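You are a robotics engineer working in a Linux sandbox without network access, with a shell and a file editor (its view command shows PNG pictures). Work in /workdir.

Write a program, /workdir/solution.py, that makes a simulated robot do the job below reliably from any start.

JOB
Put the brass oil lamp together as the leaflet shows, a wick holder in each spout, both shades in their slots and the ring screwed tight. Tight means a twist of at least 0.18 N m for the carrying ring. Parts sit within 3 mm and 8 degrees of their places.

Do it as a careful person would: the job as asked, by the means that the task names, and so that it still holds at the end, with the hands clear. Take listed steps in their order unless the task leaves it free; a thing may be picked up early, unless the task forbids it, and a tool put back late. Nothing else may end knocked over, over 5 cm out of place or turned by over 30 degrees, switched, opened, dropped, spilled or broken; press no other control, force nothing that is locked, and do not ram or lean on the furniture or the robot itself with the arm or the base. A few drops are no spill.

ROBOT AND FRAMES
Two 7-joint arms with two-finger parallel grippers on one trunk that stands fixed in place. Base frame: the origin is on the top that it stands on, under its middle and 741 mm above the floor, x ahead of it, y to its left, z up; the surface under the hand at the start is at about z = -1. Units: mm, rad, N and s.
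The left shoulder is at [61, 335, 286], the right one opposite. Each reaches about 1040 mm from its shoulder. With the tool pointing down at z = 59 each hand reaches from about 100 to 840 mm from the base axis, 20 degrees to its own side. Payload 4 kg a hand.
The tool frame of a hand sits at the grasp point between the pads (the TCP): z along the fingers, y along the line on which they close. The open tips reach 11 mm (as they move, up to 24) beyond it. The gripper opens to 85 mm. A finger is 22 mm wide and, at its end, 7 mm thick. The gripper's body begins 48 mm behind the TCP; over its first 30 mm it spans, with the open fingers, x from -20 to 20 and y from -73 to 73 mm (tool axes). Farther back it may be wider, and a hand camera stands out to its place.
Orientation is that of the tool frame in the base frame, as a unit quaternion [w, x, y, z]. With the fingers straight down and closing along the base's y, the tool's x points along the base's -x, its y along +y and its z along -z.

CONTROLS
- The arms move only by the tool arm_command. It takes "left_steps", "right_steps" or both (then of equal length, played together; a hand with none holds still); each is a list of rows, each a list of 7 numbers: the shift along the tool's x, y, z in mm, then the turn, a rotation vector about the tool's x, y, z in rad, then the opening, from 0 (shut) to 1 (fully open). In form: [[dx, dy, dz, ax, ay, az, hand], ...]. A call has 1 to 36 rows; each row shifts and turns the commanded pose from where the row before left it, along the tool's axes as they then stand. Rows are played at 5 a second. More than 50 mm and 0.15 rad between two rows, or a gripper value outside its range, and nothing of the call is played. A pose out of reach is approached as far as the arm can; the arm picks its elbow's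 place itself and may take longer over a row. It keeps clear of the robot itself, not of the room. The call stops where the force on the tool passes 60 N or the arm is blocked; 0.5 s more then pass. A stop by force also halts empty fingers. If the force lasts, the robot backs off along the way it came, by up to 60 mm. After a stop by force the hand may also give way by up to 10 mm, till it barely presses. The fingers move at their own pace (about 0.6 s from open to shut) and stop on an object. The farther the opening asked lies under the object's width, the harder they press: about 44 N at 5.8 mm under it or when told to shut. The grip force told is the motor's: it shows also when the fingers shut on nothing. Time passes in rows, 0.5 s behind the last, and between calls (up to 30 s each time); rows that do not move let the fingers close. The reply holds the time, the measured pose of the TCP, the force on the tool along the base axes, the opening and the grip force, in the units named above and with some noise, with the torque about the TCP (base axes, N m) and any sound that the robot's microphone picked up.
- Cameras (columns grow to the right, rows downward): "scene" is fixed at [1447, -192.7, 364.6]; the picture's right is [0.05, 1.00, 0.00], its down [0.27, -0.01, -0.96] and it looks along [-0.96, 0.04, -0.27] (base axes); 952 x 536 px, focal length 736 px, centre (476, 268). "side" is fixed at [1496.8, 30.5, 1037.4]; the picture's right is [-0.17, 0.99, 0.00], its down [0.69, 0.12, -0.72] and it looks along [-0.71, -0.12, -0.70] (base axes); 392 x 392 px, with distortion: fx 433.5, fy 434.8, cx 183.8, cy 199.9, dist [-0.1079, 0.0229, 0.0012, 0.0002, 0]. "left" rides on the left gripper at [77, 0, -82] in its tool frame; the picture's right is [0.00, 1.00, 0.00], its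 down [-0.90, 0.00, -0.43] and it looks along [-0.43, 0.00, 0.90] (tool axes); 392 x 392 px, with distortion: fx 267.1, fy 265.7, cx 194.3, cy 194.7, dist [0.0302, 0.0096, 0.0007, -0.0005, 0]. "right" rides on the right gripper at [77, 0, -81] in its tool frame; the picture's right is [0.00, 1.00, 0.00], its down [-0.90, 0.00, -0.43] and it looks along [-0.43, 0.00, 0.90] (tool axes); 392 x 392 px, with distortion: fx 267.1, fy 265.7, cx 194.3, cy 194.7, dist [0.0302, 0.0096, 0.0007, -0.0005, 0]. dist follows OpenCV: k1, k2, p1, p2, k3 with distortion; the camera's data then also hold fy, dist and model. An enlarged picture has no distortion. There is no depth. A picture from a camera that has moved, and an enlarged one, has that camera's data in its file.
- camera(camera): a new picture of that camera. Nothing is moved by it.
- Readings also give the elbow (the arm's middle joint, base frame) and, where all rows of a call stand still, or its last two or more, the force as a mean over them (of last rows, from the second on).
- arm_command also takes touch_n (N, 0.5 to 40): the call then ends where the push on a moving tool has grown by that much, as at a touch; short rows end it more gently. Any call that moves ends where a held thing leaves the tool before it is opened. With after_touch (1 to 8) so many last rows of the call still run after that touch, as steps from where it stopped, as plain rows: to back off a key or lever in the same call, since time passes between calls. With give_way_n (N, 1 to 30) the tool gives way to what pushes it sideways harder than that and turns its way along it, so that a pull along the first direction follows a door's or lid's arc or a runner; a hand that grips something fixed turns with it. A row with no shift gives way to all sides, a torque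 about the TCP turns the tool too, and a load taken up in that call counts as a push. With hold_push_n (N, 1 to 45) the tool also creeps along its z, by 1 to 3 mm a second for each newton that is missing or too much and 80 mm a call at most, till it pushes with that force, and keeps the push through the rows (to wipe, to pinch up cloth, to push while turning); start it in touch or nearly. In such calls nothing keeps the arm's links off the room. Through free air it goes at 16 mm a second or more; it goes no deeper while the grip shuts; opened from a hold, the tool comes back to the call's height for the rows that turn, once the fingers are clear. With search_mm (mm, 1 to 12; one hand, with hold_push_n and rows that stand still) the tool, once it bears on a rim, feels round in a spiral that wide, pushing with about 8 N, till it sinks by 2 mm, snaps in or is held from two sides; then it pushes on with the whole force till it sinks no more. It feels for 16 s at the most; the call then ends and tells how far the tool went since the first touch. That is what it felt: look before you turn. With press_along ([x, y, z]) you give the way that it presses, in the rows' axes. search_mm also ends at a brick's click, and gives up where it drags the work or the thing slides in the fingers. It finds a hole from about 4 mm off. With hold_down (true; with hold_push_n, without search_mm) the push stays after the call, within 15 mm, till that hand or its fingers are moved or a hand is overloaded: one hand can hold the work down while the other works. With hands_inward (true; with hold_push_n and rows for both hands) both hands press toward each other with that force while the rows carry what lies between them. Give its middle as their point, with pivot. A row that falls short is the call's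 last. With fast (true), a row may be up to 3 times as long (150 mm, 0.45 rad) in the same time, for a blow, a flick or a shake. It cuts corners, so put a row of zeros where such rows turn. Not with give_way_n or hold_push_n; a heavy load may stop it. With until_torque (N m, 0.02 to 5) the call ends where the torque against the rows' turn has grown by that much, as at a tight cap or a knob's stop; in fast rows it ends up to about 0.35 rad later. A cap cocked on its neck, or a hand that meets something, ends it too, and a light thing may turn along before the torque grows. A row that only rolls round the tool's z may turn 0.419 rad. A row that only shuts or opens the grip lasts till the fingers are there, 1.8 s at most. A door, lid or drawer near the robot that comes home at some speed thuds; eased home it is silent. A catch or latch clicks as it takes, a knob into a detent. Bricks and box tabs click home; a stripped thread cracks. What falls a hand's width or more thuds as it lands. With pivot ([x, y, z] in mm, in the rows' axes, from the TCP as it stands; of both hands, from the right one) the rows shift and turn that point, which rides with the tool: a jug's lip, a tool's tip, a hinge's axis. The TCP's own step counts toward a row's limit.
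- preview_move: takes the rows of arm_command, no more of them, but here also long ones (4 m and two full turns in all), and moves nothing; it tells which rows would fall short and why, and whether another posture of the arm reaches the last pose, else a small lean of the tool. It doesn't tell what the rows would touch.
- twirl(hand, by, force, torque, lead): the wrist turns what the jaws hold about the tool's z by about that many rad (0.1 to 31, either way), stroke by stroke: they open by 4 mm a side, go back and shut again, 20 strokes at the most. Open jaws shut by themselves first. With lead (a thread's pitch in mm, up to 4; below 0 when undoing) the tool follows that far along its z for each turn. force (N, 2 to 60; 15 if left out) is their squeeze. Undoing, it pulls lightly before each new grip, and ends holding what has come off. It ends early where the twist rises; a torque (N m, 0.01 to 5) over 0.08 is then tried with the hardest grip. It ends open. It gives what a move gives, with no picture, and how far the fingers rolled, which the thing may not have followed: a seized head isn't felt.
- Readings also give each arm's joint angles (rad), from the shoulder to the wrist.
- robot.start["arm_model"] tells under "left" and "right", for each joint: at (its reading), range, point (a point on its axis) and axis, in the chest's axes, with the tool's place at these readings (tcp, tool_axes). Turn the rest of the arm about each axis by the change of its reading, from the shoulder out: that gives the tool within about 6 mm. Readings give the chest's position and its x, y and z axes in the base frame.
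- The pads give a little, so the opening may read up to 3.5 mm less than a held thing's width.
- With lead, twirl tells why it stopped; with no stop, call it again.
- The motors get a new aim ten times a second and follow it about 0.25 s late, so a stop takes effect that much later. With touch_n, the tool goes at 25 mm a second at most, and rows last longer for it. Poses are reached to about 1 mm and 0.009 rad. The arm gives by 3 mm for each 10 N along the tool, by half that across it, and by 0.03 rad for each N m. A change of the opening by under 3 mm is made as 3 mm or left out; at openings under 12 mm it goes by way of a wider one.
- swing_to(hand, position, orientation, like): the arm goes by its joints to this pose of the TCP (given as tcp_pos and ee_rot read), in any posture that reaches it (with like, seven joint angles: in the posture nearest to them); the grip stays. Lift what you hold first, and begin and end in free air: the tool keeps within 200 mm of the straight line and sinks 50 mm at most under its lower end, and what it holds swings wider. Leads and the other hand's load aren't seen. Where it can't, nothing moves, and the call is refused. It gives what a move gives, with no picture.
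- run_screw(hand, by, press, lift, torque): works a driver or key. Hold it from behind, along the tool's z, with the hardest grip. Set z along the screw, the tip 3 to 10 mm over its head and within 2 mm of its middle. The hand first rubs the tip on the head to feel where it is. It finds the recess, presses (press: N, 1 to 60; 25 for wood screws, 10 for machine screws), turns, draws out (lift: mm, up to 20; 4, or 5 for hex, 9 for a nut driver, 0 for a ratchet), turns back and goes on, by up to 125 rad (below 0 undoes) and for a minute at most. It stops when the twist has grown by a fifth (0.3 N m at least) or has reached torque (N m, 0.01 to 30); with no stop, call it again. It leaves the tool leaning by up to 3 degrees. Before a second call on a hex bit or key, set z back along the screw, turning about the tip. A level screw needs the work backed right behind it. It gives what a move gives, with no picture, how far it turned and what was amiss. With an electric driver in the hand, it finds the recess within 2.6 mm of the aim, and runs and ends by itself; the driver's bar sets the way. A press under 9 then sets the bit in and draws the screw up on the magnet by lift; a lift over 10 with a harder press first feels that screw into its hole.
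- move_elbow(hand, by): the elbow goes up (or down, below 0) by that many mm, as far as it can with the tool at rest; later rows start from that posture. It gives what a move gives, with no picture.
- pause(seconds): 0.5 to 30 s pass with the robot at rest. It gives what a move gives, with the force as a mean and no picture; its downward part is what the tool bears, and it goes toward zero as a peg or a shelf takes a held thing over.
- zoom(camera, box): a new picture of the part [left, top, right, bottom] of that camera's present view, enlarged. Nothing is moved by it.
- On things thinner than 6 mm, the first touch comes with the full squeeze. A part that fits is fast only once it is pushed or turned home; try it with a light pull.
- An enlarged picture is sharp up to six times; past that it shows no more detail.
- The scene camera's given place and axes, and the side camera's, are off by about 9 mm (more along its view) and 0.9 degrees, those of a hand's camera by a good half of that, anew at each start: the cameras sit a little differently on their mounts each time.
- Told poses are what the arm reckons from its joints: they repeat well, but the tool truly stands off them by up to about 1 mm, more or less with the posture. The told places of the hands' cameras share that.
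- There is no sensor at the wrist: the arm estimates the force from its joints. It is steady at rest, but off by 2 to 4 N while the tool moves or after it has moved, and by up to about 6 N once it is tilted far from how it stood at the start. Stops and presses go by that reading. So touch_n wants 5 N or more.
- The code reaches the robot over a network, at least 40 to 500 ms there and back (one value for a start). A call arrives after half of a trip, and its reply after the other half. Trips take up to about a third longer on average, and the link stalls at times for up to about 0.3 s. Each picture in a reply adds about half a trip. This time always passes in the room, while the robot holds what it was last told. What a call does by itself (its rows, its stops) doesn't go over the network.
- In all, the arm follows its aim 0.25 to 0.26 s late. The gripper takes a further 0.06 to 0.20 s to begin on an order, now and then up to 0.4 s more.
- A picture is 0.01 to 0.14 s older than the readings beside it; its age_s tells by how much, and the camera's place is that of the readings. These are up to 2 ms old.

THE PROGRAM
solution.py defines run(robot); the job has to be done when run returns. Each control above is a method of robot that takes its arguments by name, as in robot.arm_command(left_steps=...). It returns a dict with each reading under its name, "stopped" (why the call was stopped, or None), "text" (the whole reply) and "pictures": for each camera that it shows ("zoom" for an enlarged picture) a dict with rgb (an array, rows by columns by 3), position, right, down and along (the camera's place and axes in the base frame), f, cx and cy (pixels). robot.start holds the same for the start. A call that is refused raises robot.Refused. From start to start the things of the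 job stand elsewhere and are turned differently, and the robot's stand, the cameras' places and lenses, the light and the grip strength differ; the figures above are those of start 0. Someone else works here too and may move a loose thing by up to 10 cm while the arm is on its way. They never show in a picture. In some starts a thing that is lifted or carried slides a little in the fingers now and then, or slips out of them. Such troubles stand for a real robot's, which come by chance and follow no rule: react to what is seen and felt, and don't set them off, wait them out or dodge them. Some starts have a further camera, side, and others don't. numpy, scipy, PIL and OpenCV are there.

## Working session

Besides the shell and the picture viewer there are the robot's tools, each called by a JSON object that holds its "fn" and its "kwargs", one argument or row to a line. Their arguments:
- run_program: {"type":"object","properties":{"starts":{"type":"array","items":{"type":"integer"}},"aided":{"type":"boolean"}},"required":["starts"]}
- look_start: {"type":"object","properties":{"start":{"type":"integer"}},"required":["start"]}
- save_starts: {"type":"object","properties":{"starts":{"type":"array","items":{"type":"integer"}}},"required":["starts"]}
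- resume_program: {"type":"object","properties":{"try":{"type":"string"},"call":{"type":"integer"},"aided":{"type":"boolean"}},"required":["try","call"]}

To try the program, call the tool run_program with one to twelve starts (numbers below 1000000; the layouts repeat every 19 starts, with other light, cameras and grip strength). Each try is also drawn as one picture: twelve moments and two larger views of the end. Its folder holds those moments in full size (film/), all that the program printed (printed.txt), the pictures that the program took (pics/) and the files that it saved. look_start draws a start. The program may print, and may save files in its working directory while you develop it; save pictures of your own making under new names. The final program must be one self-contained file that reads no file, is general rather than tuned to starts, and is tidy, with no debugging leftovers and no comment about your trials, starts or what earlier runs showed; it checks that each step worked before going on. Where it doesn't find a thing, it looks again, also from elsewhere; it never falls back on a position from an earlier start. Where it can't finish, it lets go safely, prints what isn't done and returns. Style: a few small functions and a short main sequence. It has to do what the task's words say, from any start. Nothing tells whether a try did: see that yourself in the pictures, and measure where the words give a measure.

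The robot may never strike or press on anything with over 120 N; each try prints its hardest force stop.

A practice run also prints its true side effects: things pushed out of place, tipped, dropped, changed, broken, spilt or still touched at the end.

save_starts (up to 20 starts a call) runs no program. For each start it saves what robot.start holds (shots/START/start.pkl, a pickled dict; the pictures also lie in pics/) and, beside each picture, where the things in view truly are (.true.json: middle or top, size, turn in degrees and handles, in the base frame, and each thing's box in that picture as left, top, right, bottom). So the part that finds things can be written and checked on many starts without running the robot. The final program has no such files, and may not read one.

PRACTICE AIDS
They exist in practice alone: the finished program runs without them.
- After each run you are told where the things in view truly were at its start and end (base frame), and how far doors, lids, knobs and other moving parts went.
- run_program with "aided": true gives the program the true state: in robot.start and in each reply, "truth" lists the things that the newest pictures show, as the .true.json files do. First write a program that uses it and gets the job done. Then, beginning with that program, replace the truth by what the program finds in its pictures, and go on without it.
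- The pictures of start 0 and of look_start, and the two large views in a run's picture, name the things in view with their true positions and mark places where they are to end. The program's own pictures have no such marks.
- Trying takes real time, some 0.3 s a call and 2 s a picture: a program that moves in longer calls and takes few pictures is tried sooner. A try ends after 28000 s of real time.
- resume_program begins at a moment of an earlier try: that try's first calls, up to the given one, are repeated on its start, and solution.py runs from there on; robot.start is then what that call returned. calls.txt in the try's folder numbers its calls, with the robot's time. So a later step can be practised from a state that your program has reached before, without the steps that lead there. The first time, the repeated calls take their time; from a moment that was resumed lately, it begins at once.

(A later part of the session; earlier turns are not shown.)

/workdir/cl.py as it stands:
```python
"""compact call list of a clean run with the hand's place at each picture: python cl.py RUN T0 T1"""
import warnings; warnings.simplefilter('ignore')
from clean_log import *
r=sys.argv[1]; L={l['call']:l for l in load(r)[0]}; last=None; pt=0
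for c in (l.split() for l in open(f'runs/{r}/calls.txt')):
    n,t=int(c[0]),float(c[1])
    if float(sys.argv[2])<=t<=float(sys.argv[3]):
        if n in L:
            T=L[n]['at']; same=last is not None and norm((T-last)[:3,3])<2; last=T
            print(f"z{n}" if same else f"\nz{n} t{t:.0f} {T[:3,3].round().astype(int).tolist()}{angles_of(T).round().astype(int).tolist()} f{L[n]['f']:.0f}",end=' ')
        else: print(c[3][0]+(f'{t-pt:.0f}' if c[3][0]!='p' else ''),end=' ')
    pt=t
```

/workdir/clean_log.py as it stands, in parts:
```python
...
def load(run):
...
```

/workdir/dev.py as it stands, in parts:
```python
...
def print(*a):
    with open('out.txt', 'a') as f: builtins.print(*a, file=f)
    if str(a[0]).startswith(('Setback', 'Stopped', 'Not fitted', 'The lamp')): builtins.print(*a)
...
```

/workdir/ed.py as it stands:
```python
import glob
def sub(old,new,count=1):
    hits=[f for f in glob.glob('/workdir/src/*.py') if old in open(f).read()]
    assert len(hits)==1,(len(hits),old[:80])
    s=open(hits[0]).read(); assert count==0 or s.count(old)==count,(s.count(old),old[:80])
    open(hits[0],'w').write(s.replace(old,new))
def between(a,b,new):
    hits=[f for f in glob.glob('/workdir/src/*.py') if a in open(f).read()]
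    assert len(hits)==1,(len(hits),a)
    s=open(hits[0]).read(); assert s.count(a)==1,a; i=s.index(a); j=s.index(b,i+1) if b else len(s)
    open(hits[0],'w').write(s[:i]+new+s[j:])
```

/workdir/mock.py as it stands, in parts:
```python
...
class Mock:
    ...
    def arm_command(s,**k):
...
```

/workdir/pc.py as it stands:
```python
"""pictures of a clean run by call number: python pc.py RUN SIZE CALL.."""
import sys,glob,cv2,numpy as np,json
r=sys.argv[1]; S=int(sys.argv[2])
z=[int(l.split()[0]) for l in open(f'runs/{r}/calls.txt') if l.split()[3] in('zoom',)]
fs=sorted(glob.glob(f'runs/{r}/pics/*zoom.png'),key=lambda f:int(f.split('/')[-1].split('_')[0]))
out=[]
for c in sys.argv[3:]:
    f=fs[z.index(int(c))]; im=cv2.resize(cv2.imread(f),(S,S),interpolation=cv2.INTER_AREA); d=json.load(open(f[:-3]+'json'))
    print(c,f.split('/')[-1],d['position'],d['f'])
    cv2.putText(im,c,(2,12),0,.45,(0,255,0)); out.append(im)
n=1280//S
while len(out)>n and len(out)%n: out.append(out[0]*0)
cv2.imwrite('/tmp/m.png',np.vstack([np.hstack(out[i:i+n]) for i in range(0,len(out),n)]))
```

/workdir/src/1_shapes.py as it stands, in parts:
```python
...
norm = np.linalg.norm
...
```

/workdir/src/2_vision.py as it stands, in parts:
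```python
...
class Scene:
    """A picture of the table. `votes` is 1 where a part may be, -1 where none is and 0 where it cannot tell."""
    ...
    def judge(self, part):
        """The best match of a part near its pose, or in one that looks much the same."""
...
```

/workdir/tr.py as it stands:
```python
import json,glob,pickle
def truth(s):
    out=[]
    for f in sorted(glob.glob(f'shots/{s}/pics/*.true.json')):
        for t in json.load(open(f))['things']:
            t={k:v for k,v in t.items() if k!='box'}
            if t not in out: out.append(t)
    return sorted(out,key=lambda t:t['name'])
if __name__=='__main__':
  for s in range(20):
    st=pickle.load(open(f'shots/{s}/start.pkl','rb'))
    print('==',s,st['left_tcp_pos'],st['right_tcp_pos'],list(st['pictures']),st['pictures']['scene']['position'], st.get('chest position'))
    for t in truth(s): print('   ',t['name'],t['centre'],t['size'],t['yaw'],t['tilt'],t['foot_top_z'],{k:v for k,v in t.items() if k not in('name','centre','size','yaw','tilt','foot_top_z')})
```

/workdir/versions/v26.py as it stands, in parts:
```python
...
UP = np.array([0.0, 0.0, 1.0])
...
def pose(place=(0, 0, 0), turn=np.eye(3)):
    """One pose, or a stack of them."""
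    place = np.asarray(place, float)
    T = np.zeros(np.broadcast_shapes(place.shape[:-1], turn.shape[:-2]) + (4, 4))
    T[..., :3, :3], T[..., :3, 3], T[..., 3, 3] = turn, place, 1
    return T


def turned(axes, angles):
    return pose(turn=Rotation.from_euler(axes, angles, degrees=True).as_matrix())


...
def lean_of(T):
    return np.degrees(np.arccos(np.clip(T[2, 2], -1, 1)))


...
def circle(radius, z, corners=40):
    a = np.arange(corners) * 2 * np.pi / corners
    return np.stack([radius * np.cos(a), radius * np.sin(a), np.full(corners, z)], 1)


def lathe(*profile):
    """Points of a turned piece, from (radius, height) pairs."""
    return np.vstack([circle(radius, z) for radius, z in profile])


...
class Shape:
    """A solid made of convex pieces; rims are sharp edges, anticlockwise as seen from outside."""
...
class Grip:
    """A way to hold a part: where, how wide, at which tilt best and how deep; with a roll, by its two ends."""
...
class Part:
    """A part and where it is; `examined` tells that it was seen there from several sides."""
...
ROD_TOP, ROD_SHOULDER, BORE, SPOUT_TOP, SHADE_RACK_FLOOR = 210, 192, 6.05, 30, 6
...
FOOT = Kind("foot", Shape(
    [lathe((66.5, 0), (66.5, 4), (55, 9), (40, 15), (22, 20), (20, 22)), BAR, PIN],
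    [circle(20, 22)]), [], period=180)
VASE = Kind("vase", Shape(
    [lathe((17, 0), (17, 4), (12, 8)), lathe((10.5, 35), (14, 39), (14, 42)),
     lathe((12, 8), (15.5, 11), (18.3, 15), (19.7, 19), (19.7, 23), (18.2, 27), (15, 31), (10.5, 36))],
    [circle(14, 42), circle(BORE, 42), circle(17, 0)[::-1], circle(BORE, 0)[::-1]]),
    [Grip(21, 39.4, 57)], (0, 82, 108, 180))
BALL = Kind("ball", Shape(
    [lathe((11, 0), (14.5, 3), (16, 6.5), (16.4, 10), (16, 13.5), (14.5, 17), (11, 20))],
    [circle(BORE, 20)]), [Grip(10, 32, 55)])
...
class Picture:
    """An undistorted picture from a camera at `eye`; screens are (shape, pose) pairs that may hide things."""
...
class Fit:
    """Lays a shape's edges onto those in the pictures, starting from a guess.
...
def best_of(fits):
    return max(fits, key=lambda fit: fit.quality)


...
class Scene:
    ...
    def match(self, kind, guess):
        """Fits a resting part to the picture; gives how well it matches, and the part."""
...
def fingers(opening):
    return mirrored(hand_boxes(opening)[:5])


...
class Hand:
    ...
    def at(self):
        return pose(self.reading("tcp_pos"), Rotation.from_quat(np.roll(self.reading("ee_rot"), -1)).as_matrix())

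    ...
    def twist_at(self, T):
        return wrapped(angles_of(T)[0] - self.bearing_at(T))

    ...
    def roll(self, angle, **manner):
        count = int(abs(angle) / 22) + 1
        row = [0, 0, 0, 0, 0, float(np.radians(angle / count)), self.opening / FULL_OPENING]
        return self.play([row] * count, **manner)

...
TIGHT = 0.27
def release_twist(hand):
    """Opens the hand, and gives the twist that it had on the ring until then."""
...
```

```bash
cd /workdir && cat > colfit.py <<'EOF'
import warnings; warnings.simplefilter('ignore')
import sys,glob,pickle,os
sys.path.insert(0,'versions')
from v26 import *
from multiprocessing import Pool
np.set_printoptions(precision=2,suppress=True,linewidth=200)
if not os.path.exists('/tmp/collar.pkl'):
    D=[]
    for f in sorted(glob.glob('runs/0[23]*/log.pkl')):
        L=pickle.load(open(f,'rb'))
        for e in L:
            if e.get('tag')=='look_in_hand' and e['fits'] and e['fits'][0][0]=='COLLAR': D.append(dict(e,run=f)); break
    pickle.dump(D,open('/tmp/collar.pkl','wb'))
D=pickle.load(open('/tmp/collar.pkl','rb'))
def work(a):
    prof,bore=a; shape=Shape([lathe(*prof)],[circle(bore,12)]); out=[]
    for e in D:
        p=Picture(dict(rgb=cv2.imdecode(e['png'],1),f=e['f'],cx=e['cx'],cy=e['cy']),e['eye'],[(fingers(e['w']),e['at'])])
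        g=e['fits'][0][3]; T=g; zs=[]
        for _ in range(3):
            fit=best_of(Fit(shape,T,[p],(1.5,1,.7,.5,.5,.5),e['at'][:3,:3]) for _ in range(2)); T=fit.pose; zs.append((T-g)[2,3])
        out.append([zs[0],zs[2],fit.quality])
    out=np.array(out); return a,np.median(out,0),np.percentile(out[:,0],[10,90,100])
if __name__=='__main__':
    print(len(D),[t for t in D[0]['truth'] or [] if 'collar' in t['name']],np.median([e['w'] for e in D]))
    C=[([(13.7,0),(15.7,2),(15.7,10),(13.7,12)],6.05),([(14,0),(16,2),(16,10),(14,12)],6.05),([(14,0),(16,2),(16,10),(14,12)],6.2),([(14,0),(16,3),(16,9),(14,12)],6.2),([(14,0),(16,2),(16,10),(14,12)],6.35),([(14,0),(16.2,3),(16.2,9),(14,12)],6.35),([(14,0),(16.2,2),(16.2,10),(14,12)],6.2)]
    with Pool(2) as P:
        for r in P.imap(work,C): print(*r,flush=True)
EOF
timeout 560 python colfit.py
```

```text
30 [{'name': 'wooden collar', 'centre': [373.0, -178.0, 222.0], 'size': [32.0, 32.0, 12.0], 'yaw': 46.0, 'tilt': 1, 'foot_top_z': [216.0, 229.0]}] 31.7
([(13.7, 0), (15.7, 2), (15.7, 10), (13.7, 12)], 6.05) [0.97 1.47 0.78] [-0.06  1.85  2.39]
([(14, 0), (16, 2), (16, 10), (14, 12)], 6.05) [-0.66 -0.85  0.77] [-1.31  0.05  1.26]
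([(14, 0), (16, 2), (16, 10), (14, 12)], 6.2) [ 0.01 -0.01  0.88] [-0.89  0.73  1.35]
([(14, 0), (16, 3), (16, 9), (14, 12)], 6.2) [0.93 1.06 0.86] [-0.67  1.35  2.05]
([(14, 0), (16, 2), (16, 10), (14, 12)], 6.35) [-0.62 -0.57  0.9 ] [-1.08 -0.08  0.25]
([(14, 0), (16.2, 3), (16.2, 9), (14, 12)], 6.35) [-0.2  -0.18  0.89] [-0.62  0.34  1.06]
([(14, 0), (16.2, 2), (16.2, 10), (14, 12)], 6.2) [-1.15 -1.44  0.85] [-1.84 -0.36  0.42]
```

```bash
cd /workdir && python cl.py 043_start104 95 420 | cut -c1-120
```

```text
a2 p a2 a4 p a2 p p a2 p a2 s4 p p p a2 p a2 p a2 p a2 m2 p a1 
z84 t126 [430, -111, 72][-75, 55] f503 p a1 p a3 a2 a2 p p a4 m2 p a1 
z97 t141 [285, -140, 258][-119, 55] f627 z98 p p a2 p a2 p a1 
z106 t149 [371, -191, 361][-59, 15] f271 z107 z108 z109 z110 p p a3 p a2 p a2 m6 
z119 t167 [381, -205, 43][-105, 55] f628 p a1 a2 a2 p a2 p p a2 p a2 a1 
z132 t181 [394, -156, 360][-105, 55] f271 z133 z134 z135 z136 p p p a3 p a1 
z143 t190 [394, -156, 72][-105, 55] f504 p a1 p a3 a2 a2 p p a4 p a1 
z155 t204 [225, -175, 257][-134, 55] f627 z156 p a3 a1 a1 a1 a4 a7 a2 a2 p a2 
z168 t229 [203, -172, 92][-134, 55] f764 p p p a3 m5 p a1 
z176 t242 [498, -185, 69][-75, 55] f610 p a1 p a3 a1 a2 p p a3 m5 p a2 
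z189 t260 [213, -174, 255][-129, 55] f924 z190 p a3 a4 a5 a2 a2 p a2 
z199 t280 [203, -166, 131][-129, 55] f1018 m3 p p a3 p a1 s6 p p p a4 p a2 p a1 
z215 t301 [544, -390, 90][-17, 30] f314 p a2 p a3 a2 a2 p p a2 p a2 p a3 p a2 
z231 t322 [198, -170, 258][-130, 29] f356 z232 p a3 a1 a1 a1 a3 a5 a2 a1 p a2 
z244 t344 [186, -184, 174][-130, 30] f408 m3 p p a3 s10 p p p a2 p a2 p a2 p a1 
z260 t373 [272, -19, 109][-90, 10] f594 p a1 p a2 a1 a2 p p a3 p a1 
z272 t387 [232, -195, 175][-116, 10] f852 z273 p a2 a2 a1 a1 p a2 
z281 t397 [232, -196, 217][-116, 10] f994 p p a2 p a1 a1 
z288 t403 [295, -214, 359][-67, 15] f1597 p p p p s5 p p p p p p p a3 p 
```

View /workdir/runs/043_start104/film.png

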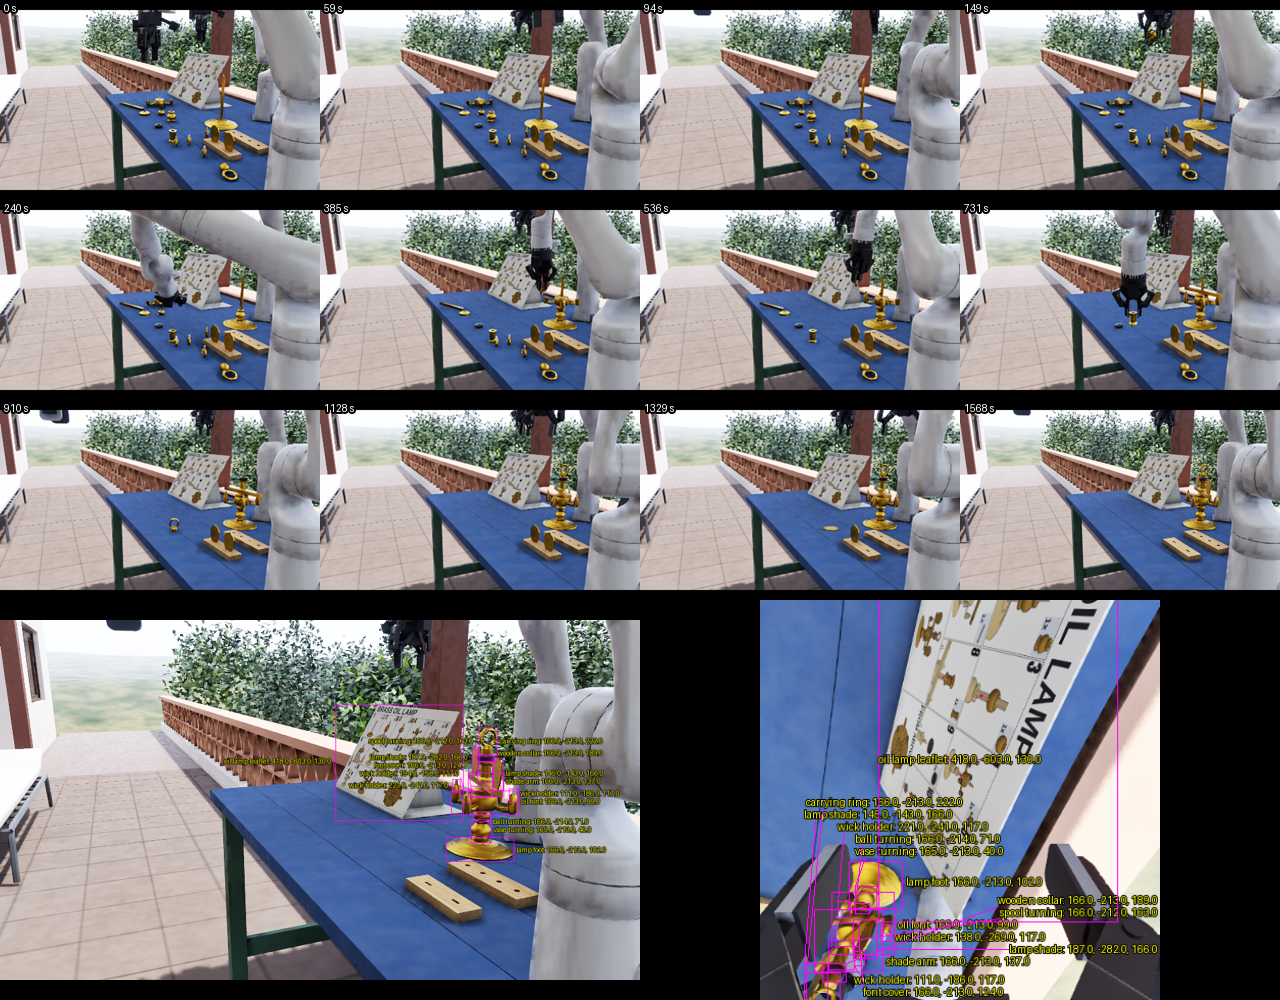

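```bash
cd /workdir && python cl.py 043_start104 900 1340 | cut -c1-210
```

```text
m2 p p a2 p a2 s4 p p p a3 p a2 p a2 
z694 t918 [401, -49, 126][30, 0] f529 p a1 p a2 a1 a2 p p a2 p a2 p a1 
z708 t932 [156, -204, 285][-40, -1] f653 z709 p a2 a2 a2 a4 a1 a3 a3 a1 a2 a8 a1 a3 a4 a1 a1 a5 a1 a3 a4 a1 a2 a4 a1 a1 a2 a1 a2 a3 a1 a3 a4 a1 a2 a6 a1 a3 a4 a1 a2 a5 a1 a3 a4 a1 a1 a5 a1 a3 a4 a1 a2 a5 a1 a3 
z791 t1102 [320, 93, 360][-42, 15] f1051 p p a3 p a1 a1 
z798 t1108 [162, 220, 360][-47, 15] f969 p p a3 p a1 a1 
z805 t1113 [73, 37, 360][-88, 15] f1031 p p a3 p a2 a1 
z812 t1131 [368, 41, 361][-43, 15] f1051 p p a4 p a1 a1 
z819 t1138 [210, 166, 360][-48, 15] f970 p p a2 p a1 a1 
z826 t1143 [122, -17, 360][-80, 15] f1021 p p p a3 p a2 
z833 t1161 [191, 90, 135][-48, -1] f466 p a1 p a3 a1 a2 p p a3 p a2 
z845 t1176 [101, -159, 224][-40, 0] f497 z846 p p a3 p a2 
z852 t1182 [294, -212, 361][-67, 15] f271 z853 z854 z855 z856 p p a3 p a1 
z862 t1194 [137, -85, 360][-80, 15] f271 z863 z864 z865 z866 z867 p p a2 p a2 p a1 
z875 t1209 [379, -90, 80][-75, 0] f499 p a1 a2 a1 p a2 p p a3 p a1 a2 
z888 t1222 [380, -90, 360][-75, 0] f271 z889 p p a3 a1 
z894 t1230 [510, -90, 359][-43, 15] f1051 p p a3 p a1 a1 
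z901 t1235 [352, 36, 359][-45, 15] f967 p p a3 p a1 a1 
z908 t1241 [263, -147, 359][-67, 15] f1010 p p a3 p a1 a1 
z915 t1258 [477, -99, 361][-46, 15] f1145 p p a3 p a1 a1 
z922 t1263 [319, 28, 360][-50, 15] f1063 p p a3 p a1 a1 
z929 t1269 [230, -155, 360][-71, 15] f1108 p p p a3 p a2 
z936 t1288 [379, -89, 134][-75, 0] f462 p p a3 p a1 a2 
z943 t1294 [379, -89, 360][-75, 0] f271 p p a3 a1 
z948 t1299 [510, -89, 360][-43, 14] f271 z949 z950 p p a3 a1 
z955 t1306 [372, 38, 359][-43, 15] f1050 p p a3 p a1 a1 
z962 t1311 [214, 164, 360][-48, 15] f969 p p a3 p a1 a1 
z969 t1317 [125, -18, 360][-79, 15] f1023 p p p a3 p a2 p a2 
z978 t1337 [314, -106, 91][-166, -21] f470 p a1 p 
```

```bash
cd /workdir && python cl.py 043_start104 930 1102 | tail -1 | cut -c40-; python pc.py 043_start104 256 709 845 846 853 863 > /dev/null
```

```text
3 z709 p a2 a2 a2 a4 a1 a3 a3 a1 a2 a8 a1 a3 a4 a1 a1 a5 a1 a3 a4 a1 a2 a4 a1 a1 a2 a1 a2 a3 a1 a3 a4 a1 a2 a6 a1 a3 a4 a1 a2 a5 a1 a3 a4 a1 a1 a5 a1 a3 a4 a1 a2 a5 a1 a3 a4 a1 a2 a3 a1 a1 a2 a1 a2 a3 a1 a1 a2 a1 p a2 p p a2 p a2 p a2 p a1 
```

View /tmp/m.png

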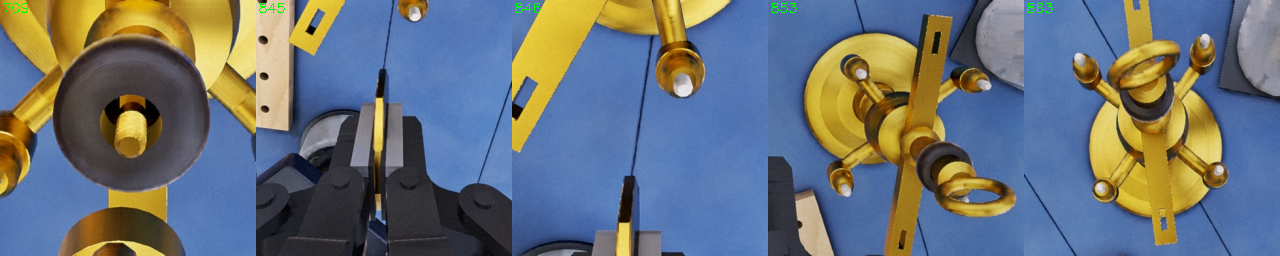

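```bash
cd /workdir && for f in runs/0[123]*/out.txt; do grep -h "   twist" $f | awk '{a[NR]=$2} END{if(NR)printf "%d:%s,%s  ",NR,a[NR-1],a[NR]}'; done; echo; grep -B9 "tight True" runs/021_start5/out.txt | cut -c1-260 | sed 's/ q \[[^]]*\]//' | tail -8; sed -n 768,786p runs/043_start104/calls.txt | tr '\n' ';'
```

```text
9:0.0,0.39  9:0.16,0.4  10:0.23,0.56  12:0.21,0.42  10:0.02,0.46  10:0.18,0.42  10:0.07,0.47  10:0.21,0.42  10:0.21,0.43  10:0.22,0.46  10:0.14,0.33  9:0.02,0.29  10:0.01,0.36  11:0.25,0.55  10:0.05,0.34  10:0.17,0.45  10:0.06,0.39  10:0.1,0.47  10:0.11,0.46  9:0.05,0.3  9:-0.01,0.45  10:0.03,0.34  10:0.08,0.37  9:0.13,0.37  10:0.27,0.52  10:0.21,0.45  10:0.14,0.35  11:0.13,0.4  9:0.08,0.33  9:0.12,0.3  10:0.08,0.32  9:0.02,0.28  11:0.26,0.59  10:0.15,0.33  10:0.23,0.56  10:0.25,0.48  10:0.11,0.31  10:0.19,0.49  10:0.15,0.39  10:0.21,0.36  9:0.03,0.37  10:0.16,0.41  10:0.05,0.32  12:0.17,0.34  12:0.27,0.29  10:0.17,0.44  9:0.01,0.37  9:0.04,0.39  9:0.04,0.38  10:-0.01,0.33  12:0.19,0.28  10:0.08,0.33  10:0.23,0.39  10:0.21,0.43  10:0.23,0.45  9:0.13,0.29  9:0.04,0.34  10:0.13,0.42  9:0.02,0.43  10:0.2,0.34  12:0.12,0.34  10:0.21,0.49  9:0.03,0.37  9:0.02,0.29  10:0.19,0.35  9:0.03,0.31  10:0.27,0.41  10:0.09,0.3  10:0.24,0.36  10:0.11,0.47  10:0.17,0.45  10:0.1,0.38  10:0.11,0.36  9:0.07,0.36  
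#898 t1067.4 screw_tight r [ 353.9 -409.4  252.1] [ 70.05   0.32 179.94] w 55.6 F [0.7, 1.1, 0.2] Mz 0.19
#899 t1069.0 stay r [ 353.2 -408.3  251.9] [ 70.21   0.39 179.85] w 6.8 F [-1.3, 2.9, 0.6] Mz 0.17
#900 t1073.0 roll r [ 353.4 -409.   251.6] [-22.01  -0.02 179.89] w 6.8 F [-0.8, 1.7, 0.4] Mz 0.0 stopped in row 5 (right hand): the torque grew by the amount asked; the commanded pose is now the measured one
#901 t1073.8 roll r [ 353.5 -409.   251.6] [-30.96  -0.03 179.89] w 7.2 F [-1.0, 0.4, 0.0] Mz 0.54
#902 t1074.8 stay r [ 353.5 -409.   251.6] [-31.21  -0.03 179.89] w 7.2 F [-0.7, 0.4, 0.2] Mz 0.46
#903 t1077.0 stay r [ 353.5 -409.   251.5] [-31.69  -0.03 179.89] w 54.9 F [0.1, -0.3, -0.1] Mz 0.09
   twist 0.37
   tight True
768 1075.3 s arm_command;769 1076.2 s arm_command;770 1077.3 s arm_command;771 1079.6 s arm_command;772 1080.4 s arm_command;773 1081.9 s arm_command;774 1084.7 s arm_command;775 1085.6 s arm_command;776 1086.7 s arm_command;777 1089.0 s arm_command;778 1090.3 s arm_command;779 1090.4 s preview_move;780 1092.5 s arm_command;781 1092.7 s preview_move;782 1092.9 s preview_move;783 1095.0 s arm_command;784 1095.2 s preview_move;785 1097.1 s arm_command;786 1097.3 s preview_move;
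```

```bash
cd /workdir && cat > solution.py <<'EOF'
def run(robot):
    def show(r): print([l for l in r["text"].split("\n") if l.startswith(("t:", "stop", "left_mom", "left_ft", "left_grip_w"))])
    show(robot.start)
    show(robot.arm_command(left_steps=[[0, 0, 0, 0, 0, 0, 0.65]] * 6))
EOF
```

```text
(no output)
```

{"fn": "resume_program", "kwargs": {
  "try": "043_start104",
  "call": 770
}}

```text
start 104: the program ran to its end; ended at 1080 s after 1 calls; force stops 0; side effects: none; picture: runs/044_start104/film.png
truly, at the start (base frame, mm): lamp foot middle [239.0, -187.0, 102.0], turned 139.0 degrees; vase turning middle [445.0, -166.0, 18.0], turned -39.0 degrees; ball turning middle [516.0, -239.0, 7.0], turned 24.0 degrees; oil font middle [578.0, -393.0, 15.0], turned 73.0 degrees; wick holder middle [356.0, 83.0, 15.0], turned 107.0 degrees; wick holder middle [273.0, -32.0, 15.0], turned -74.0 degrees; wick holder middle [257.0, 129.0, 15.0], turned 9.0 degrees; wick holder middle [319.0, 57.0, 15.0], turned -72.0 degrees; font cover middle [592.0, -220.0, 4.0], turned 82.0 degrees; shade arm middle [706.0, -316.0, 3.0], turned 155.0 degrees; lamp shade middle [238.0, 39.0, 36.0], turned 132.0 degrees; lamp shade middle [190.0, 92.0, 36.0], turned 132.0 degrees; spool turning middle [378.0, 46.0, 17.0], turned -148.0 degrees; wooden collar middle [470.0, -72.0, 3.0], turned -27.0 degrees; carrying ring middle [181.0, 213.0, 5.0], turned -146.0 degrees; shade block middle [214.0, 65.0, 5.0], turned 132.0 degrees
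truly, at the end (base frame, mm): lamp foot middle [166.0, -212.0, 102.0], turned 140.0 degrees; vase turning middle [165.0, -212.0, 40.0], turned -99.0 degrees; ball turning middle [166.0, -213.0, 71.0], turned -30.0 degrees; oil font middle [166.0, -212.0, 99.0], turned -40.0 degrees; wick holder middle [104.0, -218.0, 117.0], turned 103.0 degrees; wick holder middle [228.0, -207.0, 117.0], turned -103.0 degrees; wick holder middle [171.0, -274.0, 117.0], turned 10.0 degrees; wick holder middle [160.0, -150.0, 117.0], turned -81.0 degrees; font cover middle [166.0, -212.0, 124.0], turned 57.0 degrees; shade arm middle [166.0, -212.0, 137.0], turned 139.0 degrees; lamp shade middle [238.0, 39.0, 36.0], turned 132.0 degrees; lamp shade middle [190.0, 92.0, 36.0], turned 132.0 degrees; spool turning middle [165.0, -212.0, 163.0], turned -143.0 degrees; wooden collar middle [166.0, -212.0, 189.0], turned -22.0 degrees; carrying ring middle [166.0, -212.0, 222.0], turned 93.0 degrees; oil lamp leaflet middle [418.0, -603.0, 130.0], turned 131.0 degrees
['t: 1077.3', 'left_ft_force: [0.9, 0.4, -0.1]', 'left_moment: [-0.12, 0.1, 0.42]', 'left_grip_width: 6.8']
['t: 1079.8', 'left_ft_force: [0.5, -0.7, 0.5]', 'left_moment: [-0.01, 0.13, 0.15]', 'left_grip_width: 55.2']
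```

```bash
cd /workdir && cp versions/v26.py solution.py
```

```text
(no output)
```

```bash
cd /workdir && python - <<'EOF'
import glob,re,numpy as np
mid=[]
for f in sorted(glob.glob('runs/0[123]*/out.txt')):
    L=open(f).read().split('\n'); v=[float(l.split()[1]) for l in L if l.startswith('   twist')]
    if len(v)>2: mid+=v[:-2]
    if len(v)>10 or len(v)>2 and max(v[:-2])>0.12: print(f[5:-8],v)
    if len(v)>2 and v[-2]>0.17:
        i=max(k for k,l in enumerate(L) if l.startswith('   twist')); y=[(l.split()[2],float(re.findall(r'\[([^\]]*)\]',l)[1].split()[0])) for l in L[i-6:i] if l.startswith('#') and ' w ' in l]
        print('      ',f[5:-8],v[-2:],'last stroke turned',round((y[-5][1]-y[-1][1])%360))
print(np.percentile(mid,[0,50,90,99,100]))
EOF
```

```text
       013_start13 [0.23, 0.56] last stroke turned 30
013_start19 [0.01, 0.02, 0.02, 0.0, 0.02, 0.03, 0.01, -0.01, -0.01, 0.07, 0.21, 0.42]
       013_start19 [0.21, 0.42] last stroke turned 36
       013_start3 [0.18, 0.42] last stroke turned 33
       013_start8 [0.21, 0.42] last stroke turned 29
       013_start9 [0.21, 0.43] last stroke turned 23
       015_start10 [0.22, 0.46] last stroke turned 28
015_start17 [0.03, 0.04, -0.01, 0.03, 0.03, 0.04, -0.01, 0.14, 0.23, 0.25, 0.55]
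       015_start17 [0.25, 0.55] last stroke turned 30
       016_start33 [0.27, 0.52] last stroke turned 31
       016_start34 [0.21, 0.45] last stroke turned 32
016_start37 [0.03, 0.03, 0.01, -0.01, 0.02, 0.01, 0.02, 0.02, 0.09, 0.13, 0.4]
018_start26 [0.02, 0.08, 0.04, 0.01, 0.0, 0.0, 0.02, 0.02, 0.11, 0.26, 0.59]
       018_start26 [0.26, 0.59] last stroke turned 27
       018_start4 [0.23, 0.56] last stroke turned 29
       019_start27 [0.25, 0.48] last stroke turned 23
       019_start30 [0.19, 0.49] last stroke turned 30
       019_start38 [0.21, 0.36] last stroke turned 24
019_start82 [0.02, 0.03, 0.04, 0.02, 0.04, -0.03, 0.03, 0.02, -0.02, 0.01, 0.17, 0.34]
020_start101 [0.01, -0.01, 0.02, 0.0, 0.05, 0.02, 0.03, 0.05, 0.03, 0.03, 0.27, 0.29]
       020_start101 [0.27, 0.29] last stroke turned 25
020_start2 [-0.09, 0.03, 0.27, -0.01, 0.03, 0.22, -0.32, 0.01, 0.37]
020_start48 [0.01, 0.02, 0.03, 0.04, 0.0, 0.02, 0.03, 0.0, 0.05, 0.03, 0.19, 0.28]
       020_start48 [0.19, 0.28] last stroke turned 26
       020_start8 [0.23, 0.39] last stroke turned 23
       021_start0 [0.21, 0.43] last stroke turned 32
       021_start10 [0.23, 0.45] last stroke turned 17
021_start16 [0.18, 0.02, 0.01, -0.1, 0.04, 0.02, 0.02, 0.02, 0.43]
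       021_start17 [0.2, 0.34] last stroke turned 26
021_start19 [0.03, -0.02, 0.01, 0.04, 0.02, 0.02, -0.03, 0.03, 0.02, 0.05, 0.12, 0.34]
       021_start4 [0.21, 0.49] last stroke turned 33
       031_start34 [0.19, 0.35] last stroke turned 26
       031_start40 [0.27, 0.41] last stroke turned 18
       031_start61 [0.24, 0.36] last stroke turned 18
[-0.32  0.02  0.04  0.12  0.27]
```

```bash
cd /workdir && cat > fp.py <<'EOF'
import warnings; warnings.simplefilter('ignore')
from clean_log import load
import sys,glob,re,collections
from v26 import *
np.set_printoptions(precision=2,suppress=True,linewidth=200)
L,m=load('043_start110'); L={l['call']:l for l in L}
foot=Part(FOOT,pose((426,-155,-4))@turned('z',142)); vase=Part(VASE,foot.pose@pose(22*UP)); ball=Part(BALL,foot.pose@pose(64*UP))
for c in (270,277,284):
    e=L[c]; p=Picture(dict(e,rgb=cv2.imread(e['file'])[...,::-1]),e['at']@m['right'],[foot.solid,vase.solid])
    fs=[Fit(*ball.solid,[p],(1.5,1.5,1,2,2,3)) for _ in range(14)]; b=best_of(fs)
    p.screens=[foot.solid]; v=best_of(Fit(*vase.solid,[p],(1.5,1.5,1,2,2,3)) for _ in range(4))
    print(c,np.sort([f.quality for f in fs])[-4:],(b.pose-b.guess)[:3,3],round(lean_of(b.pose)),'vase bare',round(v.quality,2))
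Q=collections.defaultdict(list)
for f in sorted(glob.glob('runs/0[23]*/out.txt')):
    for l in open(f):
        r=re.match(r'   sits ([a-z ]+) (True|False).* q \[([^\]]+)\]',l)
        if r: Q[r[1],r[2]].append(max(map(float,r[3].split())))
for k,v in sorted(Q.items()): print(k,len(v),np.sort(v)[:4] if k[1]=='True' else np.sort(v)[-4:],np.median(v))
EOF
python fp.py
```

```text
270 [0.43 0.45 0.46 0.47] [-0.07 -1.79 -0.07] 1 vase bare 0.89
277 [0.67 0.67 0.69 0.7 ] [-0.07  3.1  -0.54] 3 vase bare 0.85
284 [0.47 0.48 0.49 0.49] [-0.03 -2.1   0.  ] 1 vase bare 0.94
('ball', 'True') 43 [0.67 0.87 0.9  0.91] 0.96
('collar', 'True') 30 [0.92 0.94 0.94 0.95] 0.97
('font', 'False') 186 [0.67 0.71 0.88 0.92] 0.24
('font', 'True') 36 [0.92 0.95 0.96 0.96] 0.97
('font cover', 'True') 32 [0.86 0.87 0.88 0.88] 0.97
('shade', 'False') 17 [0.94 0.94 0.96 0.98] 0.76
('shade', 'True') 176 [0.78 0.79 0.82 0.82] 0.93
('shade arm', 'True') 30 [0.97 0.98 0.98 0.98] 0.99
('spool', 'True') 30 [0.79 0.79 0.87 0.88] 0.92
('vase', 'False') 55 [0.49 0.49 0.51 0.53] 0.43
('vase', 'True') 43 [0.82 0.86 0.86 0.86] 0.91
('wick holder', 'False') 116 [0.98 0.98 0.98 0.99] 0.55
('wick holder', 'True') 260 [0.86 0.87 0.88 0.88] 0.96
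```

```bash
cd /workdir && grep -H "sits ball True" runs/0[23]*/out.txt | grep -v "0\.9\|0\.8" | cut -c1-260; python - <<'EOF'
from ed import sub
sub('fit.quality > 0.65\n','fit.quality > 0.75\n')
sub('''    [lathe((13.7, 0), (15.7, 2), (15.7, 10), (13.7, 12))],
    [circle(BORE, 12)]), [Grip(9, 31.5, 15)])''','''    [lathe((14, 0), (16, 2), (16, 10), (14, 12))],
    [circle(6.3, 12)]), [Grip(9, 31.5, 15)])''')
sub('TIGHT = 0.27\n','SNUG, TIGHT = 0.18, 0.27\n')
sub('''    """Turns the ring, which sits on the thread, by half turns; tells whether the twist shows that it is tight."""
    axis = hand.at[:3, 3] - 2 * UP
    for stroke in range(24):
        before = hand.at
        if hand.roll(hand.twist_at(before) + 95, hold_push_n''','''    """Turns the ring on its thread by half turns, and by short ones once snug; tells whether it got tight."""
    axis, twist = hand.at[:3, 3] - 2 * UP, 0
    for stroke in range(24):
        before = hand.at
        angle = 30 if twist > SNUG else hand.twist_at(before) + 95
        if hand.roll(angle, hold_push_n''')
sub('''        if release_twist(hand) > TIGHT:
''','''        twist = release_twist(hand)
        if twist > TIGHT:
''')
EOF
cat src/*.py > versions/v27.py; diff versions/v26.py versions/v27.py | grep -c '^>' ; head -20 det.py | cut -c1-160; cp versions/v27.py solution.py; python -c "import solution"; awk 'length>120' solution.py | wc -l
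```

```text
10
exec(open('off.py').read())
from tr import truth
_j=Scene.judge
def judge(self,part): part.m=_j(self,part); return part.m
Scene.judge=judge
for s in(0,1,5,6):
    tr=truth(s); z=[t for t in tr if 'foot' in t['name']][0]['foot_top_z'][0]; t0=time.time(); out=[]; got=set()
    for p in calibrated(f'008_start{s}'):
        if p.c['tag']!='near': continue
        for part in Scene(p,-4).parts(KINDS):
            i=np.argmin([norm(part.middle[:2]-t['centre'][:2]) for t in tr]); t=tr[i]; e=norm(part.middle[:2]-t['centre'][:2])
            ok=part.kind.name in t['name'] and e<6 and abs(lean_of(part.pose)-t['tilt'])<15; got|={i} if ok else set()
            out.append('%s %.2f%s'%(part.kind.name[-5:],part.m,'' if ok else ' WRONG %d %s %.0f %.0f/%.0f'%(p.n,t['name'],e,lean_of(part.pose),t['tilt'])))
    print(s,round(time.time()-t0),'s:',' '.join(out),'\n  missing',[t['name'] for i,t in enumerate(tr) if i not in got])
0
```

```bash
cd /workdir && grep -H "sits ball True" runs/0[23]*/out.txt | grep "q \[[^]]*0\.6" | cut -c1-240; python - <<'EOF'
import warnings; warnings.simplefilter('ignore')
import sys,glob,pickle,numpy as np,cv2
sys.path.insert(0,'versions'); import v26,v27
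R=[]
for f in sorted(glob.glob('runs/02[01]*/log.pkl'))[:16]:
    for e in pickle.load(open(f,'rb')):
        fs=[x for x in e['fits'] if x[0]=='COLLAR']; t=[t for t in e['truth'] or [] if 'collar' in t['name']]
        fs=[x for x in fs if t and np.linalg.norm(x[1][:2,3]-t[0]['centre'][:2])<10]
        if fs and e['tag'] in('take','picture_past_load'):
            row=[]
            for m in(v26,v27):
                p=m.Picture(dict(rgb=cv2.imdecode(e['png'],1),f=e['f'],cx=e['cx'],cy=e['cy']),e['eye'],[(m.fingers(e['w']),e['at'])])
                row.append(m.Scene(p,fs[0][3][2,3]).judge(m.Part(m.COLLAR,fs[0][3]))[0])
            R.append(row)
print(len(R),np.percentile(R,[0,10,50],axis=0).round(2).tolist())
EOF
```

```text
runs/031_start42/out.txt:   sits ball True [-1.67  0.45  0.09] [ 6.61  3.26 -0.06] err [-0.8   2.82  6.17] true yaw -15.0 tilt 0 pic 42 q [0.66 0.66 0.66 0.65 0.66 0.65 0.67]
15 [[0.94, 0.85], [0.95, 0.89], [0.96, 0.94]]
```

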